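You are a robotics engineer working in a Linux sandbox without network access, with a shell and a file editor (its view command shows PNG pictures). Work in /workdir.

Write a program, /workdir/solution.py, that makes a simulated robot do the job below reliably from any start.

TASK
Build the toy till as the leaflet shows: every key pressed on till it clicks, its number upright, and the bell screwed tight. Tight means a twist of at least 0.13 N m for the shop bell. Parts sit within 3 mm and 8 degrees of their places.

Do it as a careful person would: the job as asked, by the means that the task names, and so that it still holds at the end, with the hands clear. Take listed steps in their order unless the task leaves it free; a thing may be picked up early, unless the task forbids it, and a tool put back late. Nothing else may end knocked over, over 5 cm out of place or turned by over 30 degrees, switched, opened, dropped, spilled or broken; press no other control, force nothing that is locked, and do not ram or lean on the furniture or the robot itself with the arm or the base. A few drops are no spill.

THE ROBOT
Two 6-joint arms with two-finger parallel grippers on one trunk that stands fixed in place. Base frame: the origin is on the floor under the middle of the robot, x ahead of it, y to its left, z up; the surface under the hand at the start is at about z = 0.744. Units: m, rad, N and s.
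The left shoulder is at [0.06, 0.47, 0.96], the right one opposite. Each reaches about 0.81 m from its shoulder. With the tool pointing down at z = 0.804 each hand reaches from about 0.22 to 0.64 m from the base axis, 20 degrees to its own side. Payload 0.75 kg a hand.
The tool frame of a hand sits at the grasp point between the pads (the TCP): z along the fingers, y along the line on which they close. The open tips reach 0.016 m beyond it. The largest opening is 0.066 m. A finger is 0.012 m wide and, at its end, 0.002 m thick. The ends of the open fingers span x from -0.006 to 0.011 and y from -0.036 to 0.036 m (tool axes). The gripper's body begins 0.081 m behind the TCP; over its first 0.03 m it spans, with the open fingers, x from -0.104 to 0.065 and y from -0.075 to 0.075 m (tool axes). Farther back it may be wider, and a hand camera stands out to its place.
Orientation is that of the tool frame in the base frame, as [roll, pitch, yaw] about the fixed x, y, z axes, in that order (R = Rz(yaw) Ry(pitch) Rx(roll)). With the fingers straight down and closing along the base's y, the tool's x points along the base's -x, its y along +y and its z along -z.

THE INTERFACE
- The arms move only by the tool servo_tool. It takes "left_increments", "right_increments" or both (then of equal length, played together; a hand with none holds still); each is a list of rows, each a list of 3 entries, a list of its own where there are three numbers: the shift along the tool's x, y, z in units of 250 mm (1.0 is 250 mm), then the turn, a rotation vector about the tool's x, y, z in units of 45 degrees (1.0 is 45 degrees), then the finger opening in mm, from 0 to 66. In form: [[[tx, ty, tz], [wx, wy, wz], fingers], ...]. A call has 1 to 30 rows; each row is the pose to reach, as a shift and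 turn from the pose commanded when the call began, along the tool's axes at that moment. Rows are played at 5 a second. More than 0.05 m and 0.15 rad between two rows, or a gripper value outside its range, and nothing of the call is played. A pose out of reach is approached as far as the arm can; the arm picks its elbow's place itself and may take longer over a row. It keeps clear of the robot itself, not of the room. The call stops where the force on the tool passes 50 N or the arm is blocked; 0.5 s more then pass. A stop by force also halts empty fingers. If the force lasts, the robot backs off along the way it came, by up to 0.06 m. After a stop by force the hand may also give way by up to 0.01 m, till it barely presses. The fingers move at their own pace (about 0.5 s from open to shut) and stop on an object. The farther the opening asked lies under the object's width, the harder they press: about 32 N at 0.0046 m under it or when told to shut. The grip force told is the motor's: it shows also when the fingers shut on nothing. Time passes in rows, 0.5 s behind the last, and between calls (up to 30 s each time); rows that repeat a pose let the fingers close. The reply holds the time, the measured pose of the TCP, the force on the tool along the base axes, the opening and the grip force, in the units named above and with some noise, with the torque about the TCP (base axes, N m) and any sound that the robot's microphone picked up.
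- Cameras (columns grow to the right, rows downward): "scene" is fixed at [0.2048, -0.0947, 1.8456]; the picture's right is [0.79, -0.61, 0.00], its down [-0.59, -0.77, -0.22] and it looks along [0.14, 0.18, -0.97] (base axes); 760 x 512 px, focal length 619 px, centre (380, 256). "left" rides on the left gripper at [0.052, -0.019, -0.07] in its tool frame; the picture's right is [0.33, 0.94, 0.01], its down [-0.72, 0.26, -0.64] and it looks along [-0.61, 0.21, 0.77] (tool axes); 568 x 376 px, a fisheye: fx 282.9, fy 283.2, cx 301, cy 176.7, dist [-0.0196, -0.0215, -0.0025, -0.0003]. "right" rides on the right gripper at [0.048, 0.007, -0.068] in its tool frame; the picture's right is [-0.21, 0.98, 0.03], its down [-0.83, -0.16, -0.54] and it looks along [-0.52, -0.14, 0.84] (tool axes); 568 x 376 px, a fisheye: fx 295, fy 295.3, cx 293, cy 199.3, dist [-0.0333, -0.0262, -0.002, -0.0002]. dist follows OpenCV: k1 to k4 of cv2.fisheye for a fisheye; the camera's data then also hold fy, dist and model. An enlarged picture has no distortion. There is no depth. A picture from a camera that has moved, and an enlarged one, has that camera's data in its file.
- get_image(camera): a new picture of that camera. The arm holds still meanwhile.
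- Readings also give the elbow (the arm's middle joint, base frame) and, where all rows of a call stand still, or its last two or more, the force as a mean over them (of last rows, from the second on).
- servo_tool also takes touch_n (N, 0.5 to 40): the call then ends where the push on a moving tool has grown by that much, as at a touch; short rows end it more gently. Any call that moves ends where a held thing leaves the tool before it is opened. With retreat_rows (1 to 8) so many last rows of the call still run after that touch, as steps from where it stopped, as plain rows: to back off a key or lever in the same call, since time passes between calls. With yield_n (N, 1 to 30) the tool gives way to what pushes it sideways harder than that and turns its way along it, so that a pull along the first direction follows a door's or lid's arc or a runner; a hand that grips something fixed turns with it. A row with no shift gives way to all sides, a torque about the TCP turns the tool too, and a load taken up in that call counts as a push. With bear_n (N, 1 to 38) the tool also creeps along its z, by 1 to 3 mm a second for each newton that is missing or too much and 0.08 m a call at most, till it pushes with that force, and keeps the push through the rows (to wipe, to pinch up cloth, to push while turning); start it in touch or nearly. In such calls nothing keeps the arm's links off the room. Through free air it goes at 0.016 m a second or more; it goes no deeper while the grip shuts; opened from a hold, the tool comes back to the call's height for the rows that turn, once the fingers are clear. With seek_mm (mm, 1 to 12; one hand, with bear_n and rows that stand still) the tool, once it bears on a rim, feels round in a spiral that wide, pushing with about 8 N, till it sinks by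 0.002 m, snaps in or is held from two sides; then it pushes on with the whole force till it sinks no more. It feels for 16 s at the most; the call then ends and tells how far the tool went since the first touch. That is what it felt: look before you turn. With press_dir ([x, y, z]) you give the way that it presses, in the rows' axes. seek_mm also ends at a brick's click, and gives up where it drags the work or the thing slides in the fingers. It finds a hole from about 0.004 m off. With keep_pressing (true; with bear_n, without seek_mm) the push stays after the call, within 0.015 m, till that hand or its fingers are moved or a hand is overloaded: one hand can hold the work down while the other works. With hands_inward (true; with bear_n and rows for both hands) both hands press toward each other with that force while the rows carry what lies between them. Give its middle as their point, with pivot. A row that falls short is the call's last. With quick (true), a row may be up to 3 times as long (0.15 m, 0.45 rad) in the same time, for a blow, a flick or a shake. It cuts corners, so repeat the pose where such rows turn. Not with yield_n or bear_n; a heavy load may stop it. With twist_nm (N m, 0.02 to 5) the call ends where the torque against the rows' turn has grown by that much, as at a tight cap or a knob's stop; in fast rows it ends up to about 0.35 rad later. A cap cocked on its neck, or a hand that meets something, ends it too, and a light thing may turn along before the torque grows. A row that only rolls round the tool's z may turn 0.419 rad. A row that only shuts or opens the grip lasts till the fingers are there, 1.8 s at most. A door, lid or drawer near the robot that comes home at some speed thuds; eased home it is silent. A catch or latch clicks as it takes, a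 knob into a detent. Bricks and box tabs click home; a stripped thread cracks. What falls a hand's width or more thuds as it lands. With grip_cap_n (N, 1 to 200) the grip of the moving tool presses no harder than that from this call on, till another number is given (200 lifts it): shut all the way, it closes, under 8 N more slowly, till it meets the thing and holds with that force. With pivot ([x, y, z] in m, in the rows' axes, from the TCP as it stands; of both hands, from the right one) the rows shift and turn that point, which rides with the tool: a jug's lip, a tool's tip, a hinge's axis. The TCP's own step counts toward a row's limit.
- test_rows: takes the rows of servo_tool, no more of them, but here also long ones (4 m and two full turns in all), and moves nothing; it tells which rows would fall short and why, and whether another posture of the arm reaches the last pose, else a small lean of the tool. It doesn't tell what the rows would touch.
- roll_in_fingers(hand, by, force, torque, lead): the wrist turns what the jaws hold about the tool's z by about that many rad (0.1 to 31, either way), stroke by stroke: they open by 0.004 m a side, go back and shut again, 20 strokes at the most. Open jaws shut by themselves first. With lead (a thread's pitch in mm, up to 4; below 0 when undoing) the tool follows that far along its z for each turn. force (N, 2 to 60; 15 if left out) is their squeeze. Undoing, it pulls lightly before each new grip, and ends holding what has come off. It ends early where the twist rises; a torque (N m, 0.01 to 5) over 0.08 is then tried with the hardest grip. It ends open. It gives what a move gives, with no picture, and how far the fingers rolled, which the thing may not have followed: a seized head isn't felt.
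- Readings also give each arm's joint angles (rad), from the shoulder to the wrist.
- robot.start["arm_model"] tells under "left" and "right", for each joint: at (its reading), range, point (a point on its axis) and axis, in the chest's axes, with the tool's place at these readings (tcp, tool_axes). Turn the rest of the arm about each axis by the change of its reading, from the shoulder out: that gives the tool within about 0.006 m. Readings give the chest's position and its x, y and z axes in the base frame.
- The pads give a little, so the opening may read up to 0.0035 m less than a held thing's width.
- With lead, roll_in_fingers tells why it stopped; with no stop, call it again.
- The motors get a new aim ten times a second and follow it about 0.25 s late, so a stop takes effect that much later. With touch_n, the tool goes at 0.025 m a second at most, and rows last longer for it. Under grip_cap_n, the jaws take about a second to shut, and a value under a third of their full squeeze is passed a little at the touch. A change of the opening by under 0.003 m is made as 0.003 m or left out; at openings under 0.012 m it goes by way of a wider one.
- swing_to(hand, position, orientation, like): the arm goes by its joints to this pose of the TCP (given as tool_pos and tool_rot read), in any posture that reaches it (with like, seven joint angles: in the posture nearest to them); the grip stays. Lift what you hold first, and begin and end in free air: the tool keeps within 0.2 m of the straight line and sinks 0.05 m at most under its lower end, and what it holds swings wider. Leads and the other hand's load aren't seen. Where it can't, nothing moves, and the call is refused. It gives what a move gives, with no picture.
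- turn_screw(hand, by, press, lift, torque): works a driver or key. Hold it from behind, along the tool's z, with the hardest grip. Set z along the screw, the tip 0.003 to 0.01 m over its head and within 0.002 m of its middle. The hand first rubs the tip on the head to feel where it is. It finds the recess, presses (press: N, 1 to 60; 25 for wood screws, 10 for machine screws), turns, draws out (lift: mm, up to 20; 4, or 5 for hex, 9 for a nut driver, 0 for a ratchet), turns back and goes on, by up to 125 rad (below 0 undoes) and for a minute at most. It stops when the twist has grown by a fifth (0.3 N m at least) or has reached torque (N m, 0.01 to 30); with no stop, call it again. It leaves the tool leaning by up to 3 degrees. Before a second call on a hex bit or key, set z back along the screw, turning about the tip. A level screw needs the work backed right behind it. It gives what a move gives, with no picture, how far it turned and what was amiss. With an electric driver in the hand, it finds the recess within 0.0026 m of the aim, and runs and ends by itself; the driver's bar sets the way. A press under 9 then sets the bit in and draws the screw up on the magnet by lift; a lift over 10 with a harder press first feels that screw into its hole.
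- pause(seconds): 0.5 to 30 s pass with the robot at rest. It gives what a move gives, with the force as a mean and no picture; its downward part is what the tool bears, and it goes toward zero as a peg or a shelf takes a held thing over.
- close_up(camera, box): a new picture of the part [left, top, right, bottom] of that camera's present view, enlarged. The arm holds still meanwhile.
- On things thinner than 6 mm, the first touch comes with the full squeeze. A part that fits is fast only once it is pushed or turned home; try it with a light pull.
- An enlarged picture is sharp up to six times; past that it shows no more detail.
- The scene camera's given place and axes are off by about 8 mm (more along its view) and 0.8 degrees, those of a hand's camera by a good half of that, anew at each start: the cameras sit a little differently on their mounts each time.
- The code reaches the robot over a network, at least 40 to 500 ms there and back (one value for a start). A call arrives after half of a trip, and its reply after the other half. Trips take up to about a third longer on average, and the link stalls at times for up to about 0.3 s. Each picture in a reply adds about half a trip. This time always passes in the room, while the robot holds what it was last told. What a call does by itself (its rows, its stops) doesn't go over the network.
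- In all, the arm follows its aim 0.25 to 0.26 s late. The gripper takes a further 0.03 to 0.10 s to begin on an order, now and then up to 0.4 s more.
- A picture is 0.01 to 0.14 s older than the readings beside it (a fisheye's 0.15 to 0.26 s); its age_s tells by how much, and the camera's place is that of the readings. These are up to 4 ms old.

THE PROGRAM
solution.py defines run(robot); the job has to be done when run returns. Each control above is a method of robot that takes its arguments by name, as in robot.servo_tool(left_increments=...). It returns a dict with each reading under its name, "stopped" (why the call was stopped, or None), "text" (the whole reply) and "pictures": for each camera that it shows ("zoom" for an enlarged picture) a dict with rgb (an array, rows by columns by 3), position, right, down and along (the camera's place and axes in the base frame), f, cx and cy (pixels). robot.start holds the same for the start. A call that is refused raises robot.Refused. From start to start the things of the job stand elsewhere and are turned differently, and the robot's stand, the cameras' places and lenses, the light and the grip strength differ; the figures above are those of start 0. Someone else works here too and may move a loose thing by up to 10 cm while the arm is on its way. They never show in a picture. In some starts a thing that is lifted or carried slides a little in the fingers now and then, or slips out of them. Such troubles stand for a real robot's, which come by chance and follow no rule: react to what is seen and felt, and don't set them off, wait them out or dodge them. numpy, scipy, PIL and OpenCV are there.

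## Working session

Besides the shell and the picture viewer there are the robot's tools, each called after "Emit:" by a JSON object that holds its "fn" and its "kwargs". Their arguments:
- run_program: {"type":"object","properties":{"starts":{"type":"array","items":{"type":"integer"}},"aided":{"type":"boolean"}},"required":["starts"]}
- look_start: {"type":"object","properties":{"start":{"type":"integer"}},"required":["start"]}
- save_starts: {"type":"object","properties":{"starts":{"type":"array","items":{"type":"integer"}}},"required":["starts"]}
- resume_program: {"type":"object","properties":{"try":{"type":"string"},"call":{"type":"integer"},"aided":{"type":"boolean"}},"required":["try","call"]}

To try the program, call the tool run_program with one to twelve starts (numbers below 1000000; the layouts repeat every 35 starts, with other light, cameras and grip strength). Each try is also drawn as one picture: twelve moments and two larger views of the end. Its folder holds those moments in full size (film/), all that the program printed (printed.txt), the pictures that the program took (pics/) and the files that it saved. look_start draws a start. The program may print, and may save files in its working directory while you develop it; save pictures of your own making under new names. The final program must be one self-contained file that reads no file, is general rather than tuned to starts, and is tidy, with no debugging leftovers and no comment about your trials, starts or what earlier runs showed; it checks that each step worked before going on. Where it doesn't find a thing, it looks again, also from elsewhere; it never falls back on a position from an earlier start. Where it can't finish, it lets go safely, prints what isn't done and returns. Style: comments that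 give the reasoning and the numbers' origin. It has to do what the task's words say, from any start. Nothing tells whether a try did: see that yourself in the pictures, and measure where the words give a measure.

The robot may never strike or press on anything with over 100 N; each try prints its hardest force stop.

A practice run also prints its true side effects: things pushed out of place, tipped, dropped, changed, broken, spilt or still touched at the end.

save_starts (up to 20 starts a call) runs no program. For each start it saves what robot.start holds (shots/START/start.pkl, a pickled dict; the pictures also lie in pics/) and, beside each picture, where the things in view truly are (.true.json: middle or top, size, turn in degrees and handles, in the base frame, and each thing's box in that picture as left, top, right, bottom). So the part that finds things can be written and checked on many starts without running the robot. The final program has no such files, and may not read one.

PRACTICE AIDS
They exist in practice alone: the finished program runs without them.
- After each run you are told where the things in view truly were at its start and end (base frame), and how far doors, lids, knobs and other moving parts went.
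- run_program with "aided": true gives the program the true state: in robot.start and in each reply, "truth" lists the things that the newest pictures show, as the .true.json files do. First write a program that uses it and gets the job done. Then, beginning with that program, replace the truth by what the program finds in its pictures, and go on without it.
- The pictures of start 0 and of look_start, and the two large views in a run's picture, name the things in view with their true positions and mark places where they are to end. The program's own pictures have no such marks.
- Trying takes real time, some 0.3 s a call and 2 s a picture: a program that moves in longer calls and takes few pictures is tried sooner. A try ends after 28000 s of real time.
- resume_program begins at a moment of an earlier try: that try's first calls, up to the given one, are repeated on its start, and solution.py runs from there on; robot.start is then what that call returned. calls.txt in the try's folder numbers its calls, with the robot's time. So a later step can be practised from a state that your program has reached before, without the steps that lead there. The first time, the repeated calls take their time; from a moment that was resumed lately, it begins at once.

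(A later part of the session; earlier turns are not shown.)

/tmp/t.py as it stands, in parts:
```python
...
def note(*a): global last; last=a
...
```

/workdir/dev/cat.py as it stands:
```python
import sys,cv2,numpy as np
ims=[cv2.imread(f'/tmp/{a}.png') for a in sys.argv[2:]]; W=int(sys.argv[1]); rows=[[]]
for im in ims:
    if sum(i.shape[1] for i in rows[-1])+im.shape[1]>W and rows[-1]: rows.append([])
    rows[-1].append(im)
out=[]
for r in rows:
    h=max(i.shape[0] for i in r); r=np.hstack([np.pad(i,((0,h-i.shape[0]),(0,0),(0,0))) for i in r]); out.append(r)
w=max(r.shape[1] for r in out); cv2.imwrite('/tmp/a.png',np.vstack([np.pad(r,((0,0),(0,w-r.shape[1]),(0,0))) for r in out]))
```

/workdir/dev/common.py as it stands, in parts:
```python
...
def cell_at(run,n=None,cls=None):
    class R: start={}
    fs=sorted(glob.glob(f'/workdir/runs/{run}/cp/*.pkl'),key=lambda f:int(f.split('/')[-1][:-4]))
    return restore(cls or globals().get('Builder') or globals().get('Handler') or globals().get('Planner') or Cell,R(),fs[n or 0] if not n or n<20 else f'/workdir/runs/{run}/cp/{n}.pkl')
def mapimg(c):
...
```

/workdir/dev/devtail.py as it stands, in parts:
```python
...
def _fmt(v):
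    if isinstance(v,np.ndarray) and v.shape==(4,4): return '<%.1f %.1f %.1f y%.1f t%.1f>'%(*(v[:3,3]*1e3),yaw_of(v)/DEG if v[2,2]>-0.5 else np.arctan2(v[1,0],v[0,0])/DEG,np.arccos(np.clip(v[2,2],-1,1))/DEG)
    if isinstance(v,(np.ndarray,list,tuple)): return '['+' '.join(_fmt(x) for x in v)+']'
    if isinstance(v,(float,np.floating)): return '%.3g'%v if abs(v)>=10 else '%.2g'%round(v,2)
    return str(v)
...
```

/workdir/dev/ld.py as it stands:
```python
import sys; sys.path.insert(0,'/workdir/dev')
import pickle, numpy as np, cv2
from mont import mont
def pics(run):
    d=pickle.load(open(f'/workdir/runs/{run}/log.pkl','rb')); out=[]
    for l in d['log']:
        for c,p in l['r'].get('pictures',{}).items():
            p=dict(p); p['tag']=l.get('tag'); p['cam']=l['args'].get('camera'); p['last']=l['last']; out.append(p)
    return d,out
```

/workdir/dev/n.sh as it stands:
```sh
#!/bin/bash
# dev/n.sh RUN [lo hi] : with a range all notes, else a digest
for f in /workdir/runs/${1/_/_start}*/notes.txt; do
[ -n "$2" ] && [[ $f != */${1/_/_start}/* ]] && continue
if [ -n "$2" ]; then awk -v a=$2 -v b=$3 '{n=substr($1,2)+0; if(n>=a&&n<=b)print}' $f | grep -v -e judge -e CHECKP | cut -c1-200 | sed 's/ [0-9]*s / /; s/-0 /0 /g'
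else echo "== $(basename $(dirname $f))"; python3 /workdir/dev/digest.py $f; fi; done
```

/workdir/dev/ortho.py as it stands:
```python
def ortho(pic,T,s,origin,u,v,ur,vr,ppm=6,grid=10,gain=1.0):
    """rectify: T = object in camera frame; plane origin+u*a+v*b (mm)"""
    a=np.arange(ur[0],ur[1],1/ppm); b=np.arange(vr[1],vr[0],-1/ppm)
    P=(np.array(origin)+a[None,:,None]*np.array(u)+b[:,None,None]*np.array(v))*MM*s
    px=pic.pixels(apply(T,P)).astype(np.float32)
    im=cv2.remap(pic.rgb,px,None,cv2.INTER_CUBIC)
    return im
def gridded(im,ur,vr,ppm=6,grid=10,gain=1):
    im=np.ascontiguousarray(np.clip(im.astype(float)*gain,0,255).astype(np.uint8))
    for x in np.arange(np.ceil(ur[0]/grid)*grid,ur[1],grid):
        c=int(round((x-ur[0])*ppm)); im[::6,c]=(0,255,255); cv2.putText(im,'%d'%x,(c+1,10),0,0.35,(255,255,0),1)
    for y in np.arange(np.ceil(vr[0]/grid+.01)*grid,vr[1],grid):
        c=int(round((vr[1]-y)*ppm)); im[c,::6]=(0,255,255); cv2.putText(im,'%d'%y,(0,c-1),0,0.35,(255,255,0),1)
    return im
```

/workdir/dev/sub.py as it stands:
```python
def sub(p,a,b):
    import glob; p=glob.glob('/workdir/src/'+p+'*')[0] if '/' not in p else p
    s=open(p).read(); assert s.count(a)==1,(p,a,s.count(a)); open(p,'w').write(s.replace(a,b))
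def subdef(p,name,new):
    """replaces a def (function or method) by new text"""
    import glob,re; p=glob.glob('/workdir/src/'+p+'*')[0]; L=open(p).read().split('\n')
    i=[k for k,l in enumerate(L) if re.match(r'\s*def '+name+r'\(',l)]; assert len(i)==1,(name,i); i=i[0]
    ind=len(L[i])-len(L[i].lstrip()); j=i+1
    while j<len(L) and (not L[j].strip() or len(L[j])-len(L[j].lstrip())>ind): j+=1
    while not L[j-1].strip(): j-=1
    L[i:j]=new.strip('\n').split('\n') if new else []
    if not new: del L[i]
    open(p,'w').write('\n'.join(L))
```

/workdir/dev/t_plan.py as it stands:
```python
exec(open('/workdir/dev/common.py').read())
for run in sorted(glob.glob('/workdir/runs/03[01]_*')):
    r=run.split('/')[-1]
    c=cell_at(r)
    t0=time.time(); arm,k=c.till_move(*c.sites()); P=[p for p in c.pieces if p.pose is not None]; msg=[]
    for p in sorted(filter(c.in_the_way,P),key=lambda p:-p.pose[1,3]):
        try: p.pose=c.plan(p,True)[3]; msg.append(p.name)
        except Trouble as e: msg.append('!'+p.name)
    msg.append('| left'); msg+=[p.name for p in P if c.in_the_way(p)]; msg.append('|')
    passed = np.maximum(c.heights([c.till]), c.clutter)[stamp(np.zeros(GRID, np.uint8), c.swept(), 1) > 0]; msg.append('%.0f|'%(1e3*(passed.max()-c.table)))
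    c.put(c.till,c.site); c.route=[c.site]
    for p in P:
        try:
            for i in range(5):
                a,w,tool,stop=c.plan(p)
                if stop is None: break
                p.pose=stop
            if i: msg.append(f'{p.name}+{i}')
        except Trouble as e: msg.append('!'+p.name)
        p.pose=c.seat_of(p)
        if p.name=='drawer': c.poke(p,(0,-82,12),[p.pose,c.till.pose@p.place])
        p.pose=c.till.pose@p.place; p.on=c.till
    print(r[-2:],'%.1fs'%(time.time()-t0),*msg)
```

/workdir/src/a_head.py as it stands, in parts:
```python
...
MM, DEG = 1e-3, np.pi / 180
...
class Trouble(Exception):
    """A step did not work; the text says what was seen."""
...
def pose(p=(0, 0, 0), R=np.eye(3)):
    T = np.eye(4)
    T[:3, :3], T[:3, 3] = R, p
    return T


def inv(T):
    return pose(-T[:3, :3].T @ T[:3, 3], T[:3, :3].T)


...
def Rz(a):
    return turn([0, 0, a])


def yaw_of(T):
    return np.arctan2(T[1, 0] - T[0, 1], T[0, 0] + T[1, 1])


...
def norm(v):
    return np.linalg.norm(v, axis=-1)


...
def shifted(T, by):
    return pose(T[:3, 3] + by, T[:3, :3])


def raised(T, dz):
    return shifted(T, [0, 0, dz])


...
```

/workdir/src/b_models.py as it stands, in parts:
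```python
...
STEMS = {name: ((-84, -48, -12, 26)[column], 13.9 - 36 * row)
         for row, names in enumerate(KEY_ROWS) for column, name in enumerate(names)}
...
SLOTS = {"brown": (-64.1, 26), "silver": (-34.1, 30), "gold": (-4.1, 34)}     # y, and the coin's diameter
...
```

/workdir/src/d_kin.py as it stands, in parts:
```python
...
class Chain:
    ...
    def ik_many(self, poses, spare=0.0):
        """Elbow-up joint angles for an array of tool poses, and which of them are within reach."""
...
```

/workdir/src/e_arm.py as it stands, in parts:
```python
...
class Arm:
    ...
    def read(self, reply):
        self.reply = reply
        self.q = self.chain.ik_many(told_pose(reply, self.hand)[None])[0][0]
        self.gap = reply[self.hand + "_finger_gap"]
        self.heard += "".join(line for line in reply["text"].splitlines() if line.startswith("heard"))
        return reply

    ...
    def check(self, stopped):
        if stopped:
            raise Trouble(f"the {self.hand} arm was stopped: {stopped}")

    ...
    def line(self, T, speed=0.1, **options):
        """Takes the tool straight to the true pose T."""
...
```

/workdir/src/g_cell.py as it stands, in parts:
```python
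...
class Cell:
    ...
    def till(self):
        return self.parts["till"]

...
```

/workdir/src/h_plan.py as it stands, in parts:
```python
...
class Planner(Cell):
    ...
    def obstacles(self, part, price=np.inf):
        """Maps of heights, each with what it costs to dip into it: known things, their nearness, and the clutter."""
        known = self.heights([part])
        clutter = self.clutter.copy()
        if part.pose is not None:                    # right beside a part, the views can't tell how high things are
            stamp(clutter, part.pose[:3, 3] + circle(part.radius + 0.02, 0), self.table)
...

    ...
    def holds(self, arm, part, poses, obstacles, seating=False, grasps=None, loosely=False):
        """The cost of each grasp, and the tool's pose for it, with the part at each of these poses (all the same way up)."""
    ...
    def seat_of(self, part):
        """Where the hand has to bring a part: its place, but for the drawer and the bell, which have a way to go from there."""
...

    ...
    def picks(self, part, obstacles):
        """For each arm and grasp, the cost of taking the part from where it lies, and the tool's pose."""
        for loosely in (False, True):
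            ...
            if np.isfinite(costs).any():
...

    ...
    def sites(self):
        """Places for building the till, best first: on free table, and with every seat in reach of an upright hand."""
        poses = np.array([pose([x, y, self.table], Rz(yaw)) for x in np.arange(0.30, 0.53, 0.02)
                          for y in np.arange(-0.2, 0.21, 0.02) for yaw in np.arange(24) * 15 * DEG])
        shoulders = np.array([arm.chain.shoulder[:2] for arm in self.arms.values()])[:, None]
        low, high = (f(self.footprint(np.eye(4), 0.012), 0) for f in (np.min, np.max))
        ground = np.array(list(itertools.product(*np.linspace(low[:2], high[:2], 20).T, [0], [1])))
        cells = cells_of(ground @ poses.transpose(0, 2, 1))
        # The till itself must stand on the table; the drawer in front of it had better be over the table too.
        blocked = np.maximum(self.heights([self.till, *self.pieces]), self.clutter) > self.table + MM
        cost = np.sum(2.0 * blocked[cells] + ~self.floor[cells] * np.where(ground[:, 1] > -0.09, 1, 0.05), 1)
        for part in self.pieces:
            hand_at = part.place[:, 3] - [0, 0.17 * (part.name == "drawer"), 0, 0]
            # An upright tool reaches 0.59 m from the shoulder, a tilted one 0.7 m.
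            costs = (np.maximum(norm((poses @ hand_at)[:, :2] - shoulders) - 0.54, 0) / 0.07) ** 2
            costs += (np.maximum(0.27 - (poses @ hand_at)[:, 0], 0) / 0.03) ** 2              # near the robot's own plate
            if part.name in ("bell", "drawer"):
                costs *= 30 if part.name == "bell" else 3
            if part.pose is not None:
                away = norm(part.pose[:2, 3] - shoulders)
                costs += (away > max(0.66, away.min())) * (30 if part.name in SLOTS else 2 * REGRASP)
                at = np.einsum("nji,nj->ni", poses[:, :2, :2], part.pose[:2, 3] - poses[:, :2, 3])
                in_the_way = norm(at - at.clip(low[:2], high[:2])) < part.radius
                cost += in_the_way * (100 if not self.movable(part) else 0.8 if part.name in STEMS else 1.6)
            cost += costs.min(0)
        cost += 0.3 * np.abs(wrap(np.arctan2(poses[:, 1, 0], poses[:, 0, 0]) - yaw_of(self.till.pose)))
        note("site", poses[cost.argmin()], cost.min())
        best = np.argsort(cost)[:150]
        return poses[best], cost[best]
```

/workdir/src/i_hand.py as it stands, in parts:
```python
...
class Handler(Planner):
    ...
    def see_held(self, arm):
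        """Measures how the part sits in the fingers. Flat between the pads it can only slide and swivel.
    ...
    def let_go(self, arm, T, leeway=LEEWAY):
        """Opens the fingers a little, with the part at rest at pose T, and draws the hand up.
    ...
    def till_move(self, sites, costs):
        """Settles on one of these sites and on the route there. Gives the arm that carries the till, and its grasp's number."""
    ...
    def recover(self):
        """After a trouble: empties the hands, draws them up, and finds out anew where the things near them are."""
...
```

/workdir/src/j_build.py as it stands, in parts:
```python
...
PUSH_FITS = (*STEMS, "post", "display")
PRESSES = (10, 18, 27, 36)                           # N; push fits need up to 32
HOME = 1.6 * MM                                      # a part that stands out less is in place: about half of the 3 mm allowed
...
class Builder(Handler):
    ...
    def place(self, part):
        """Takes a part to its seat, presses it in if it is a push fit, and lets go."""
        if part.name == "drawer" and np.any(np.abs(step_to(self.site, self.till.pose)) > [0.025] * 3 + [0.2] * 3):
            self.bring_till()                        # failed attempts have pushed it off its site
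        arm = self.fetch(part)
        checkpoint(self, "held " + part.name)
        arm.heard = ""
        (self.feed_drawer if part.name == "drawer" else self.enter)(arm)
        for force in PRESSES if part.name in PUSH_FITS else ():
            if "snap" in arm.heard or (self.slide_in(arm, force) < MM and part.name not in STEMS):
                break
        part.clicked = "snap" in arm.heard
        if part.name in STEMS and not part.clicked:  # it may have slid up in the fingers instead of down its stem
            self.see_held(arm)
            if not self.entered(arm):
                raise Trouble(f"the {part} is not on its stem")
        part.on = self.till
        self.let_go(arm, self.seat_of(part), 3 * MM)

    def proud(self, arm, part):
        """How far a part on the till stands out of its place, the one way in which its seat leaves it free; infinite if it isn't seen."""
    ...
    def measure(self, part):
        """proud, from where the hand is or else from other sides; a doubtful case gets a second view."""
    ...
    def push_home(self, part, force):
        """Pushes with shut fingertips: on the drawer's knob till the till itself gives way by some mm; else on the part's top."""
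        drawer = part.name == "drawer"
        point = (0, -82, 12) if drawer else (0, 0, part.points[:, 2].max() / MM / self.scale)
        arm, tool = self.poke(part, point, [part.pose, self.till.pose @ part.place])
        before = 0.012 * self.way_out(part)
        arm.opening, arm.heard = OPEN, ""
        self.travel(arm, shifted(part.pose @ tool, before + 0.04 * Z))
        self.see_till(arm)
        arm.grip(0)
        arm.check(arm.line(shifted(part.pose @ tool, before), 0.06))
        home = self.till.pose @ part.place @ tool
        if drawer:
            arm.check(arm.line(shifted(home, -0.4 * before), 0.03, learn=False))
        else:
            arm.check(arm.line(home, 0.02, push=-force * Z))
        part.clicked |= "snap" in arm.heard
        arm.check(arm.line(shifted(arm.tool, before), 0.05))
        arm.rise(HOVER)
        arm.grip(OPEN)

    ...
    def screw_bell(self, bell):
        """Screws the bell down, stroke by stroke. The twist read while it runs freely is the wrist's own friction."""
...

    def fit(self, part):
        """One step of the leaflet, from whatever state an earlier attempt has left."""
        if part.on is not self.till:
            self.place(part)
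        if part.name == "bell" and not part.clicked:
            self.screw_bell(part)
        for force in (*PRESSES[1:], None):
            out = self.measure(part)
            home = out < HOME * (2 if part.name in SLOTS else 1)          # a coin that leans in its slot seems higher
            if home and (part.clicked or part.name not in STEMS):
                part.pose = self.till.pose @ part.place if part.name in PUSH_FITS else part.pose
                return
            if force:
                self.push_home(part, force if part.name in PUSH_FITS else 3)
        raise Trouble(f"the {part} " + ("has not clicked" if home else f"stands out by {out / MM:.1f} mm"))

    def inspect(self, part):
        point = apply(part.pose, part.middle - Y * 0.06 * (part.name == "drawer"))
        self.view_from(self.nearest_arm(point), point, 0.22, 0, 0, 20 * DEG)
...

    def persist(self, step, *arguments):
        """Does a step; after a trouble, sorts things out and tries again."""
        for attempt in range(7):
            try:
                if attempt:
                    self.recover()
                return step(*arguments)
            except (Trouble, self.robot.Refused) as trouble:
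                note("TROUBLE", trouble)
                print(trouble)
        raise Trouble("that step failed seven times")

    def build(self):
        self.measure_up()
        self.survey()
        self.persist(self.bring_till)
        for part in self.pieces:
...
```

View /tmp/a.png

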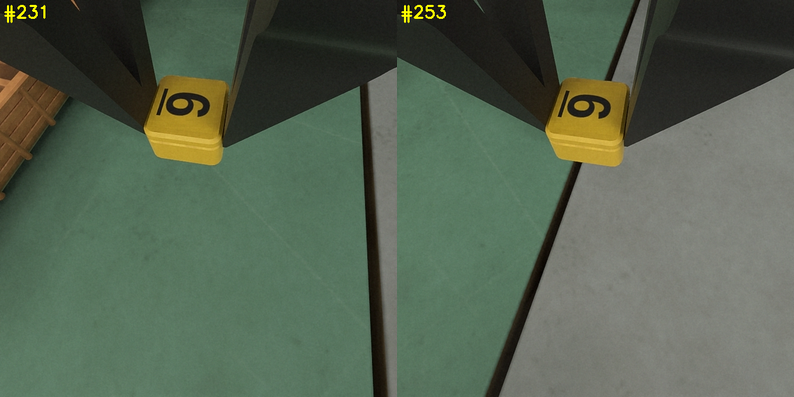

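```bash
cd /workdir && cat > /tmp/p.py <<'E'
exec(open('/workdir/dev/common.py').read())
c=cell_at('035_start90')
cv2.imwrite('/tmp/1.png',mapimg(c)[...,::-1])
import shutil,os
print(os.listdir('runs/035_start90/film')[:3])
shutil.copy(sorted(glob.glob('runs/035_start90/film/*'))[0],'/tmp/2.png')
E
OMP_NUM_THREADS=1 python3 /tmp/p.py; python3 dev/cat.py 1300 1 2; dev/n.sh 035_90 215 275 | grep plan; cat src/g_cell.py
```

```text
['08_777s.png', '01_45s.png', '04_224s.png']
#220 plan 6 left 0.04 2.8 <331.2 144.5 768.1 y69.4 t180.0> <404.0 516.0 755.6 y180.0 t0.0>
#243 plan 6 left 0.04 2.8 <331.1 144.5 768.1 y69.7 t180.0> <388.0 428.0 755.6 y180.0 t0.0>
#267 plan 6 left 0.04 2.9 <328.7 147.1 768.1 y69.8 t180.0> <308.0 300.0 755.6 y150.0 t0.0>


# ---------------------------------------------------------------- the work cell

def lookout(arm, target, distance, lean, spin, side=0.0):
    """The tool's pose that shows a point just beside the fingertips, from so far away.

    lean tips the fingers away from the shoulder, side tips them sideways, spin turns the wrist.
    """
    away = target - arm.chain.shoulder
    R = Rz(np.arctan2(away[1], away[0])) @ Ry(-lean) @ Rx(side) @ Rz(spin) @ DOWN
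    camera = arm.chain.mount[:3, 3]
    return pose(target - R @ (camera + distance * unit([-0.25, -2 * camera[1], 1])), R)


CELL, CORNER, GRID = 2 * MM, np.array([-0.1, -0.9]), (550, 900)      # the map of the table: a cell's size, origin, cells
LOOKOUTS = [(x, y) for k, y in enumerate((0.53, 0.32, 0.11)) for x in (0.29, 0.47, 0.65)[::(-1) ** k]]
ROBOT = [block(None, 560, 1300, 0, 832, 0, -100)] + [block(None, 190, 190, 0, 1030, 60, 50, y) for y in (-470, 470)]


def cells_of(points):
    index = np.clip(np.rint((points[..., :2] - CORNER) / CELL).astype(int), 0, np.array(GRID) - 1)
    return index[..., 0], index[..., 1]


def disc(radius):
    return cv2.getStructuringElement(cv2.MORPH_ELLIPSE, (2 * round(radius / CELL) + 1,) * 2)


def stamp(grid, points, value):
    """Fills the cells under the convex hull of the points."""
    cv2.fillConvexPoly(grid, cv2.convexHull(np.int32(np.stack(cells_of(points)[::-1], -1))), float(value))
    return grid


class Cell:
    """What is known of the table, the till and the parts, and the means to look at them."""

    def __init__(self, robot):
        self.robot = robot
        self.arms = {hand: Arm(robot, hand) for hand in HANDS}
        self.arms["left"].other, self.arms["right"].other = self.arms["right"], self.arms["left"]
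        self.table, self.scale = 0.744, 1.0          # the task's rough height, until measured
        self.parts, self.busy = {}, None
        self.floor = self.clutter = None             # maps: where there is table; how high other things stand

    @property
    def till(self):
        return self.parts["till"]

    @property
    def pieces(self):
        return list(self.parts.values())[2:]

    def put(self, carrier, T):
        """Notes a new pose of a thing, and of what rides on it."""
        for part in self.pieces:
            if part.on is carrier:
                part.pose = T @ inv(carrier.pose) @ part.pose
        carrier.pose = T

    def bodies(self, but=(), seen_from=np.eye(4)):
        return [(p.solids, inv(seen_from) @ p.pose) for p in self.parts.values() if p.pose is not None and p not in but]

    def hiding(self, pic, but):
        return pic.fingers + self.bodies(but, pic.pose)

    def heights(self, but=()):
        """The map of the highest known thing over each cell."""
        grid = np.full(GRID, self.table, np.float32)
        pieces = [apply(T, solid.points) for solids, T in self.bodies(but) + [(ROBOT, np.eye(4))] for solid in solids]
        for points in sorted(pieces, key=lambda p: p[:, 2].max()):
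            stamp(grid, points, points[:, 2].max())
        return grid

    def travel(self, arm, target, speed=0.3):
        """Takes the tool, with what it holds, to a pose: by the lowest arch that clears everything."""
        if self.busy not in (None, arm.hand):
            other = self.arms[self.busy]
            self.travel(other, other.chain.fk(REST))
        self.busy = arm.hand
        if not arm.aim_known:
            arm.swing(arm.near(raised(arm.tool, 0.01)))
        points = np.vstack([arm.hull(arm.gap)] + ([apply(arm.held, edge_points(arm.part.solids[:1]))] if arm.part else []))
        heights = cv2.dilate(np.maximum(self.heights([arm.part]), self.clutter), disc(8 * MM))
        ends, best = (arm.tool, target), (np.inf, None)
        for rise in np.arange(0, 0.27, 0.03):
            top = min(T[2, 3] for T in ends) + rise
            stops = [arm.angles] + [arm.near(raised(T, max(0, top - T[2, 3]))) for T in ends] + [arm.near(target)]
            path = np.vstack([np.linspace(a, b, 2 + int(np.abs(a - b).max() / 0.04)) for a, b in zip(stops, stops[1:])])
            clouds = np.array([apply(arm.chain.fk(q), points) for q in path])
            dips = np.maximum(heights[cells_of(clouds)] + 15 * MM - clouds[..., 2], 0).sum(1)
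            # Near its two ends the tool may be as close to things as it is at these.
            near_end = np.min([norm(clouds[..., :2] - clouds[k, :, :2]).max(1) for k in (0, -1)], 0) < 6 * MM
            best = min(best, (np.max(dips * ~near_end) + 0.01 * rise, stops), key=lambda b: b[0])
            if best[0] <= 0.01 * rise:
                break
        arm.check(arm.follow([[stop] for stop in best[1][1:]], speed))

    def view_from(self, arm, point, distance, spin=0.0, side=0.0, lean=-10 * DEG):
        """Takes an empty hand to where it sees the point, leaning no more than its reach needs."""
        views = np.array([lookout(arm, point, distance, lean + more * DEG, spin, side) for more in range(0, 70, 4)])
        clouds = np.array([apply(T, arm.hull(OPEN)) for T in views])
        heights = cv2.dilate(np.maximum(self.heights(), self.clutter), disc(0.015))
        ok = arm.chain.ik_many(views, 0.01)[1] & np.all(clouds[..., 2] > heights[cells_of(clouds)] + 0.02, 1)
        if ok.any():
            arm.opening = OPEN
            self.travel(arm, views[ok][0])
        return ok.any()

    def nearest_arm(self, point):
        return min(self.arms.values(), key=lambda arm: norm(point - arm.chain.shoulder) - 0.1 * (arm.hand == self.busy))

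    def examine(self, arm, spot, length, candidates, fallen):
        """Takes a close picture of a spot, and notes a candidate that is seen there better than it was before."""
        if candidates[0].colour == "brown" and self.clutter[cells_of(spot)] > self.table + MM:
            return                                   # a wooden stand has a coin's colour, and edges enough
        pic = arm.look_at(spot, 1.6 * max(part.radius for part in candidates) + 0.015)
        unsure = [p for p in self.parts.values() if p.score < SURE or p.on in candidates]
        others = self.hiding(pic, unsure)
        score, T, part = identify(pic, spot, length, self.table, candidates, others, fallen)
        note("identify", spot, length, part.name, score)
        if part.name == "rack":                      # the rack counts as found when its coins are
            for coin, share, P in coins_in_rack(pic, self.parts, T, others) if score > 0.85 else ():
                if share > coin.score and coin.on is not self.till:
                    coin.pose, coin.score, coin.on, part.pose = P, share, part, T
            part.score = min(self.parts[name].score for name in SLOTS)
        elif score >= SURE or score > part.score and not any(overlap(apply(T, 0.8 * part.points), apply(P, solids[0].points))
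                                                             for solids, P in self.bodies(unsure)):
            part.pose, part.score, part.on = T, score, None

    def look_round(self, arm, point, wanted, fallen=False):
        """Takes a wide picture, and a closer one of each patch in it that may be a wanted part."""
        view = Overview(arm.look_at(point, 0.18), self.table)
        for colour in ("yellow", "blue", "green", "wood", "brown", "grey", "chrome"):
            open_ = [part for part in wanted if part.score < SURE]
            for pixel, length in list(view.patches(colour, self.bodies(open_, view.pic.pose))):
                candidates = [part for part in open_ if part.colour == colour and part.score < SURE
                              and (1.2 if colour == "wood" else 0.4) * part.radius < length < 2 * part.radius + 0.025]
                if candidates:
                    self.examine(arm, on_level(view.pic, pixel, self.table + 0.015), length, candidates, fallen)
        return view

    def comb(self, arm, view, part):
        """Tries the part's outline on everything unexplained in a wide picture, whatever its colour."""
        others = self.hiding(view.pic, [part])
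        fits = [locate(view.pic, part, pixel, 0.015, self.table, part.rests, others) for pixel in view.unexplained(others)]
        for T, share in sorted(fits, key=lambda f: -f[1])[:4]:
            if share > 0.6 and part.score < SURE:
                self.examine(arm, apply(T, part.middle), 2 * part.radius, [part], True)

    def find(self, part, near=None):
        """Looks for a part: from several sides about a point, or about a doubtful sighting; else all over the table."""
        part.lose()
        wanted = [part]
        if part.name in SLOTS:
            wanted.append(self.parts["rack"])
            wanted[1].score = 0.0

        def look(point, *stance):
            arm = self.nearest_arm(point)
            if part.score < SURE and self.view_from(arm, point, *stance):
                view = self.look_round(arm, point, wanted, True)
                if part.pose is None and part.name != "drawer":          # its colour can't be missed
                    self.comb(arm, view, part)

        def circle_round(point):
            for distance, spin, side, lean in ((0.34, 0, 0, -10), (0.24, 70, 20, 10), (0.24, -70, -20, 10), (0.24, 150, 0, -15)):
                look(point if part.pose is None else part.pose[:3, 3], distance, spin * DEG, side * DEG, lean * DEG)

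        points = [np.array([x, y * side, self.table]) for side in (1, -1) for x, y in LOOKOUTS]
        if near is not None:
            points.sort(key=lambda point: norm(point - near))
            circle_round(np.r_[near[:2], self.table])
        for point in points:
            best = part.score
            if best < 0.6:
                look(point, 0.3, 40 * DEG)
                if part.score > best:
                    circle_round(point)
        note("find", part.name, part.score, part.pose)
        if part.pose is None:
            raise Trouble(f"the {part} is not to be found")

    def survey(self):
        """Looks over the whole table for the parts, for bare table, and for what else stands there."""
        self.clutter, views = np.full(GRID, self.table + 0.12, np.float32), []
        for arm in self.arms.values():
            for x, y in LOOKOUTS:
                point = np.array([x, y * np.sign(arm.chain.shoulder[1]), self.table])
                if self.view_from(arm, point, 0.38):
                    views.append(self.look_round(arm, point, [p for p in self.parts.values() if p.name not in SLOTS]))
                    views[-1].pic.forget()
        self.map_table(views)
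        checkpoint(self, "surveyed")
        for part in self.pieces:
            if part.score < SURE:
                self.find(part, None if part.pose is None else part.pose[:3, 3])
        self.map_table(views)

    def map_table(self, views):
        """Table is where any view shows it. Wood, card and paper stand where none does, as high as no view sees past."""
        shape = np.array(GRID) // 2
        ground = np.c_[CORNER + (np.indices(shape).reshape(2, -1).T + 0.25) * 2 * CELL, np.full(shape.prod(), self.table)]
        bare = np.any([view.shows(view.bare, ground) for view in views], 0)
        known = [view.covered(self.bodies((), view.pic.pose), 3) & ~view.hidden for view in views]
        stuff = ~bare & np.any([view.shows(view.stuff & ~mask, ground) for view, mask in zip(views, known)], 0)
        tops = np.full(stuff.sum(), 0.2)
        for level in (0.16, 0.12, 0.09, 0.07, 0.055, 0.04, 0.03, 0.02, 0.01):
            points = ground[stuff] + [0, 0, level]
            for view, mask in zip(views, known):
                tops[view.shows(view.bare | (mask & (level > 0.05)), points)] = level
        clutter = np.zeros(len(ground), np.float32)
        clutter[stuff] = tops
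        clutter = cv2.morphologyEx(clutter.reshape(shape), cv2.MORPH_OPEN, np.ones((3, 3)))
        labels = cv2.connectedComponents(np.uint8(clutter > 0))[1]
        clutter[np.bincount(labels.ravel())[labels] * (2 * CELL) ** 2 < 0.042 ** 2] = 0         # smaller than any stand: glare, or a part
        self.clutter = np.float32(self.table) + clutter.repeat(2, 0).repeat(2, 1)
        floor = np.uint8(bare.reshape(shape).repeat(2, 0).repeat(2, 1))
        for part in self.parts.values():
            if part.pose is not None:
                stamp(floor, apply(part.pose, part.points), 1)
        self.floor = (cv2.morphologyEx(floor, cv2.MORPH_CLOSE, disc(0.024)) > 0) & (self.clutter < self.table + MM)

    def first_sight(self, arm):
        """The till's fit from a high lookout over the middle of the table, or from beside that."""
        side = np.sign(arm.chain.shoulder[1])
        for x, y in ((0.5, 0), (0.5, -0.15 * side), (0.5, 0.15 * side), (0.6, 0), (0.35, 0)):
            for lean in np.arange(15, 60, 5) * DEG:
                angles = arm.chain.ik(lookout(arm, np.array([x, y, self.table]), 0.46, lean, 0), 0.01)
                if angles is not None:
                    arm.swing(angles)
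                    pic = arm.look_at(np.array([x, y, self.table]), 0.36)
                    fit = find_till(pic, self.table)
                    if fit.share > 0.7:
                        return pic.pose @ fit.T
                    break
        raise Trouble("the till is not to be seen")

    def measure_up(self):
        """Each hand looks at its fingers and, from varied postures, at the till; that calibrates both arms."""
        sightings, finger_views = [], {hand: Fit(None) for hand in HANDS}
        for arm in self.arms.values():
            arm.swing(REST)
        for hand, arm in self.arms.items():
            till = self.first_sight(arm)
            for distance, lean, spin, side in ((0.38, 25, -120, 10), (0.25, 0, -70, -20), (0.36, 50, -25, 20), (0.25, 0, 0, 0),
                                               (0.40, 20, 35, -25), (0.25, 10, 80, 20), (0.30, 40, 130, -10)):
                middle = apply(till, [0, 0, DECK * MM])
                views = [lookout(arm, middle, distance, (lean + more) * DEG, spin * DEG, side * DEG) for more in range(0, 45, 5)]
                angles, ok = arm.chain.ik_many(np.array(views), 0.02)
                ok &= np.array([apply(T, FINGERTIP)[2] for T in views]) > self.table + 0.125
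                if not ok.any():
                    continue
                arm.follow([angles[ok][:1]])
                pic = arm.look(apply(till, TILL[0].points * 1.25))
                fit = Fit(inv(pic.pose) @ till)
                for reach, slack in ((0.05, 2 * MM), (0.012, MM), (0.003, 0.25 * MM)):
                    fit = fit_shape(pic, TILL, fit.T, belief([0.03] * 3 + [0.1] * 3), reach, pic.fingers, slack)
                if fit.share < 0.75:
                    fit = find_till(pic, till[2, 3])
                if fit.share > 0.75:
                    sightings.append((hand, arm.q, fit))
                    till = pic.pose @ fit.T
                if finger_views[hand].share < 0.97:
                    finger_views[hand] = max(self.see_fingers(arm), finger_views[hand], key=lambda f: f.share)
                    arm.chain.mount = inv(finger_views[hand].T)
            if sum(s[0] == hand for s in sightings) < 4 or finger_views[hand].share < 0.85:
                raise Trouble(f"the {hand} camera could not be calibrated")
            arm.follow([[REST]])
        chains = {hand: arm.chain for hand, arm in self.arms.items()}
        till, self.scale, misfit = calibrate(chains, sightings, finger_views, levelled(till, self.table))
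        self.parts, self.table = kit(self.scale), till[2, 3]
        self.till.pose, self.till.score = till, 1.0
        note("calibrated", len(sightings), self.scale, misfit, till, [c.offsets * 1e3 for c in chains.values()])
        if misfit > 2.5:
            raise Trouble("the views of the till don't agree")

    @staticmethod
    def see_fingers(arm):
        pic = arm.look_at(apply(arm.tool, FINGERTIP / 2), 0.058)
        solids = [s.moved(pose([0, side * arm.gap / 2, 0])) for side in (1, -1) for s in FINGERS[side]]
        fits = []
        for depth in (-9 * MM, 0, 9 * MM):           # only the short tips tell the depth, so start from several
            fit = Fit(inv(nudge(arm.chain.told_mount, [0, 0, depth, 0, 0, 0])))
            for reach, slack in ((0.015, MM), (0.003, 0.4 * MM), (0.001, 0.15 * MM)):
                guess = pose(fit.T[:3, 3], arm.chain.told_mount[:3, :3].T)
                fit = fit_shape(pic, solids, guess, belief([0.01] * 3 + [0.007] * 3), reach, slack=slack)
            fits.append(fit)
        return max(fits, key=lambda f: f.share)
```

View /tmp/a.png

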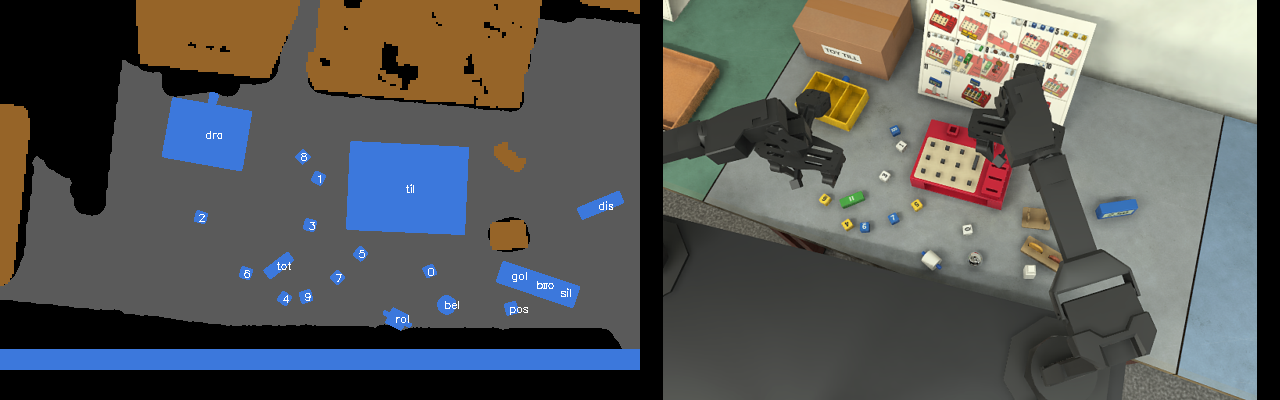

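```bash
cd /workdir && cat > /tmp/e.py <<'E'
exec(open('/workdir/dev/sub.py').read())
subdef('j_build','persist','''
    def persist(self, step, *arguments):
        """Does a step; after a trouble, sorts things out and tries again, unless the troubles keep coming."""
        troubles = []
        while True:
            try:
                if troubles:
                    self.recover()
                return step(*arguments)
            except (Trouble, self.robot.Refused) as trouble:
                note("TROUBLE", trouble)
                troubles.append(str(trouble))
                if troubles.count(troubles[-1]) == 6 or len(troubles) == 14:
                    raise
                print(trouble)
''')
subdef('j_build','fit','''
    def fit(self, part):
        """One step of the leaflet, from whatever state an earlier attempt has left."""
        if part.on is not self.till:
            self.place(part)
        if part.name == "bell" and not part.clicked:
            self.screw_bell(part)
        home = HOME * (2 if part.name in (*SLOTS, "roll") else 1)         # these have play, which makes them seem higher
        for force in (*PRESSES[1:], None):
            out = self.measure(part)
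            # Once a part has been pushed as hard as any needs, a missed click or 1 mm of error in the measure doesn't count.
            if out < home and (part.clicked or part.name not in STEMS) or out < home + MM * (part.name not in STEMS) and not force:
                part.pose = self.till.pose @ part.place if part.name in PUSH_FITS else part.pose
                return
            if force:
                self.push_home(part, force if part.name in PUSH_FITS else 3)
        raise Trouble(f"the {part} stands out of its place")
''')
sub('j_build','''        part.clicked = "snap" in arm.heard
        if part.name in STEMS and not part.clicked:  # it may have slid up in the fingers instead of down its stem
            self.see_held(arm)
''','''        if part.name in STEMS and "snap" not in arm.heard:
            self.see_held(arm)                       # it may have slid up in the fingers instead of down its stem
''')
sub('j_build','''        self.let_go(arm, self.seat_of(part), 3 * MM)
''','''        self.let_go(arm, self.seat_of(part), 3 * MM)
        part.clicked = "snap" in arm.heard           # a key that the fingers held askew clicks only as they open
''')
sub('j_build','''        part.clicked |= "snap" in arm.heard
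        arm.check(arm.line(shifted(arm.tool, before), 0.05))
''','''        arm.check(arm.line(shifted(arm.tool, before), 0.05))
        part.clicked |= "snap" in arm.heard
''')
sub('h_plan','''        note("site", poses[cost.argmin()], cost.min())
        best = np.argsort(cost)[:150]
''','''        best = np.argsort(cost)[:600]
        poses, cost = poses[best], cost[best]
        for coin in (self.parts[name] for name in SLOTS):                  # a coin can't be stood down for the other hand
            seats = np.array([self.holds(arm, coin, poses @ coin.place, [])[0].min(1) for arm in self.arms.values()])
            cost += np.min(seats + self.picks(coin, [])[0].min(1)[:, None], 0).clip(0, 30)
        note("site", poses[cost.argmin()], cost.min())
        best = np.argsort(cost)[:150]
''')
E
python3 /tmp/e.py; sed -i "s/03\[01\]_\*/03[0125]_*/" dev/t_plan.py; sed -i "s/c=cell_at(r)/c=cell_at(r)\n    if any(c.parts[n].pose is None for n in SLOTS): print(r,'no coins'); continue/" dev/t_plan.py; sed -i "s/print(r\[-2:\],/print(r[-2:],_fmt(c.site)[1:-6],/" dev/t_plan.py; time OMP_NUM_THREADS=1 python3 dev/t_plan.py
```

```text
36 420.0 -0.0 736.7 y-165.0 2.6s total 1 9 2 roll bell post | left | -0|
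60 380.0 40.0 739.8 y-165.0 2.2s 3 1 2 0 5 4 8 9 | left | -0|
61 400.0 -0.0 731.0 y-165.0 2.9s 3 6 total 7 1 0 8 roll | left | -0| bell+1 9+1
63 400.0 20.0 731.1 y180.0 2.9s 0 total 8 5 2 7 6 3 bell roll | left | 70|
64 400.0 -60.0 732.6 y-165.0 3.1s total 5 drawer 3 4 0 9 7 roll 2 | left | -0| bell+1
65 360.0 -0.0 748.4 y180.0 2.7s 5 2 7 3 total roll | left | 55| 4+1 6+1 1+1
66 380.0 -20.0 738.9 y-165.0 2.4s 7 2 9 1 3 | left | 0| drawer+1 total+1
67 360.0 80.0 730.9 y180.0 2.3s total 2 5 9 0 1 post | left | 160|
70 380.0 -0.0 745.2 y-165.0 2.8s 9 5 0 2 | left | 0| bell+1 8+1
72 380.0 -0.0 740.8 y-165.0 2.8s 7 0 4 2 8 3 bell | left | -0| display+1
73 360.0 -0.0 741.8 y180.0 2.6s 9 2 6 5 3 7 0 1 | left | 16|
74 400.0 -0.0 736.7 y-165.0 2.6s 8 5 0 1 4 total 9 display | left | 0| 7+1
75 400.0 100.0 747.1 y-150.0 3.5s 1 total 6 0 5 9 display | left | 0| bell+1 post+1
76 380.0 20.0 741.7 y180.0 2.1s 2 3 9 total 6 0 | left | 160|
77 380.0 -0.0 734.8 y-165.0 2.5s total 9 1 bell | left | 40| 5+1
78 420.0 -40.0 743.6 y-150.0 2.6s 9 8 5 1 2 3 6 post | left | -0| total+1
79 420.0 -20.0 747.0 y-165.0 2.7s 6 total 0 9 3 bell | left | 0|
80 400.0 -0.0 740.6 y-165.0 3.1s total 5 0 2 9 3 | left | 55| bell+1
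81 360.0 40.0 735.4 y180.0 2.4s total 1 4 6 7 0 8 roll | left | -0|
82 420.0 -0.0 743.1 y-165.0 2.1s 3 5 2 | left | 0| display+1
83 380.0 20.0 733.3 y-165.0 2.7s 3 8 0 5 4 6 2 roll display | left | -0|
84 360.0 40.0 740.7 y-165.0 2.7s 9 total 0 8 6 7 1 roll | left | 0|
85 400.0 -0.0 733.1 y-150.0 2.2s 9 8 1 5 | left | -0| display+1
032_start86 no coins
87 380.0 -20.0 739.5 y-165.0 2.6s 4 8 0 3 2 total | left | 0| 9+1
88 360.0 -0.0 740.2 y180.0 2.4s 4 total 7 9 3 8 roll | left | -0| 5+1
89 400.0 -0.0 738.9 y-150.0 3.2s 4 2 total 7 5 6 1 bell | left | 0| display+1
90 360.0 -0.0 747.6 y180.0 2.6s 2 6 total 4 9 3 1 7 5 0 | left | 21|Traceback (most recent call last):
  File "/workdir/dev/t_plan.py", line 22, in <module>
    if p.name=='drawer': c.poke(p,(0,-82,12),[p.pose,c.till.pose@p.place])
                         ~~~~~~^^^^^^^^^^^^^^^^^^^^^^^^^^^^^^^^^^^^^^^^^^^
  File "/workdir/src/j_build.py", line 161, in poke
    raise Trouble(f"no hand reaches the {part}")
Trouble: no hand reaches the drawer

real	1m24.465s
user	1m14.263s
sys	0m9.799s
```

```bash
cd /workdir && cat > /tmp/p.py <<'E'
exec(open('/workdir/dev/common.py').read())
c=cell_at('035_start91')
S,C=c.sites()
for i in range(0,12): print(_fmt(S[i]),round(C[i],1))
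c.till_move(S,C); print(_fmt(c.site))
cv2.imwrite('/tmp/a.png',mapimg(c)[...,::-1])
E
OMP_NUM_THREADS=1 python3 /tmp/p.py
```

```text
<420.0 -0.0 728.3 y-165.0 t0.0> 22.9
<420.0 20.0 728.3 y180.0 t0.0> 23.6
<420.0 -0.0 728.3 y180.0 t0.0> 23.8
<420.0 20.0 728.3 y-165.0 t0.0> 24.4
<420.0 -20.0 728.3 y180.0 t0.0> 25.9
<400.0 20.0 728.3 y-165.0 t0.0> 26.6
<440.0 -0.0 728.3 y-165.0 t0.0> 26.8
<400.0 -0.0 728.3 y-165.0 t0.0> 26.9
<420.0 40.0 728.3 y180.0 t0.0> 29.1
<440.0 -0.0 728.3 y180.0 t0.0> 29.6
<400.0 20.0 728.3 y180.0 t0.0> 30.0
<420.0 40.0 728.3 y-165.0 t0.0> 30.2
<380.0 20.0 728.3 y90.0 t0.0>
```

View /tmp/a.png

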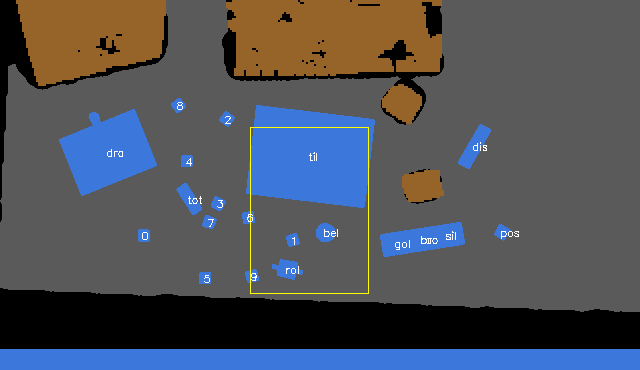

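```bash
cd /workdir && cat > /tmp/p.py <<'E'
exec(open('/workdir/dev/common.py').read())
c=cell_at('035_start91')
S,C=c.sites(); till=c.till; print(_fmt(till.pose),len(till.grasps))
for arm in c.arms.values():
    cost, tools = c.holds(arm, till, np.array([till.pose, *S[:3]]), c.obstacles(till))
    ex=(np.maximum(norm(tools[..., :2, 3] - 0.2 * tools[..., :2, 2] - arm.chain.shoulder[:2]) - 0.48, 0) / 0.04) ** 2
    print(arm.hand,np.isfinite(cost).sum(1))
    tot=(cost+ex)[0]+(cost+ex)[1]
    for k in np.argsort(tot)[:8]:
        shift, angle = (S[0] - till.pose)[:3, 3], yaw_of(S[0] @ inv(till.pose))
        route = [pose(till.pose[:3, 3] + s * shift, Rz(s * s * angle) @ till.pose[:3, :3]) for s in np.linspace(0, 1, 13)]
        angles, ok = arm.chain.ik_many(np.array([raised(T @ till.grasps[k], 0.04) for T in route]), -4 * MM)
        print(k,cost[:2,k],ex[:2,k],ok.astype(int),np.abs(np.diff(angles, axis=0)).max().round(2),angles[[0,-1],5],_fmt(till.grasps[k]))
note=lambda *a:print(*map(_fmt,a))
c.till_move(S,C)
E
OMP_NUM_THREADS=1 python3 /tmp/p.py; grep -h "till_move\| site " runs/035_start91/notes.txt
```

```text
<566.3 18.9 728.3 y83.4 t0.0> 480
left [19 72 82 73]
0 [inf 1.1] [0.  5.6] [0 0 0 0 0 0 0 0 1 1 1 1 1] 0.34 [-0.6 -2.8] <28.1 -7.7 72.5 y90.0 t180.0>
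1 [inf 0.7] [0.  2.9] [0 0 0 0 0 0 0 0 1 1 1 1 1] 0.38 [-0.6 -2.8] <28.1 -9.4 71.9 y90.0 t172.5>
2 [inf 0.7] [0.  1.2] [0 0 0 0 0 0 0 0 1 1 1 1 1] 0.4 [-0.6 -2.7] <28.1 -11.0 71.2 y90.0 t165.0>
3 [inf 0.7] [0.  0.2] [0 0 0 0 0 0 0 0 1 1 1 1 1] 0.44 [-0.6 -2.6] <28.1 -12.5 70.2 y90.0 t157.5>
4 [inf 0.8] [0. 0.] [0 0 0 0 0 0 0 0 1 1 1 1 1] 0.46 [-0.6 -2.4] <28.1 -13.8 69.1 y90.0 t150.0>
5 [inf  1.] [0. 0.] [0 0 0 0 0 0 0 0 1 1 1 1 1] 0.56 [-0.6 -2.1] <28.1 -15.0 67.8 y90.0 t142.5>
6 [inf 1.4] [0. 0.] [0 0 0 0 0 0 0 0 0 1 1 1 1] 0.78 [-0.6 -1.5] <28.1 -16.0 66.3 y90.0 t135.0>
7 [inf inf] [0. 0.] [0 0 0 0 0 0 0 0 0 1 1 1 1] 0.78 [-0.7 -1. ] <28.1 -16.8 64.8 y90.0 t127.5>
right [ 6 69 63 70]
0 [inf 0.5] [0.  5.6] [0 0 0 0 0 0 0 0 0 0 0 1 1] 0.35 [ 0.9 -0.9] <28.1 -7.7 72.5 y90.0 t180.0>
1 [inf inf] [0. 0.] [0 0 0 0 0 0 0 0 0 0 0 0 1] 0.32 [ 0.9 -0.8] <28.1 -9.4 71.9 y90.0 t172.5>
2 [inf inf] [0. 0.] [0 0 0 0 0 0 0 0 0 0 0 0 0] 0.29 [ 0.9 -0.8] <28.1 -11.0 71.2 y90.0 t165.0>
3 [inf inf] [0. 0.] [0 0 0 0 0 0 0 0 0 0 0 0 0] 0.28 [ 0.9 -0.8] <28.1 -12.5 70.2 y90.0 t157.5>
4 [inf inf] [0. 0.] [0 0 0 0 0 0 0 0 0 0 0 0 0] 0.28 [ 0.9 -0.9] <28.1 -13.8 69.1 y90.0 t150.0>
5 [inf inf] [0. 0.] [0 0 0 0 0 0 0 0 0 0 0 0 0] 0.28 [ 0.9 -0.9] <28.1 -15.0 67.8 y90.0 t142.5>
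6 [inf inf] [0. 0.] [0 0 0 0 0 0 0 0 0 0 0 0 0] 0.28 [ 0.9 -0.9] <28.1 -16.0 66.3 y90.0 t135.0>
7 [inf inf] [0. 0.] [0 0 0 0 0 0 0 0 0 0 0 0 0] 0.3 [ 1.  -0.9] <28.1 -16.8 64.8 y90.0 t127.5>
till_move 51.1 left <28.1 7.9 64.8 y-90.0 t127.5> <380.0 20.0 728.3 y90.0 t0.0>
#174 204s site <420.0 20.0 728.3 y180.0 t0.0> 21.3
#174 204s till_move 43.7 left <28.1 5.0 69.1 y-90.0 t150.0> <420.0 120.0 728.3 y180.0 t0.0>
#376 547s till_move 12.6 left <28.1 5.0 69.1 y-90.0 t150.0> <420.0 120.0 728.3 y180.0 t0.0>
```

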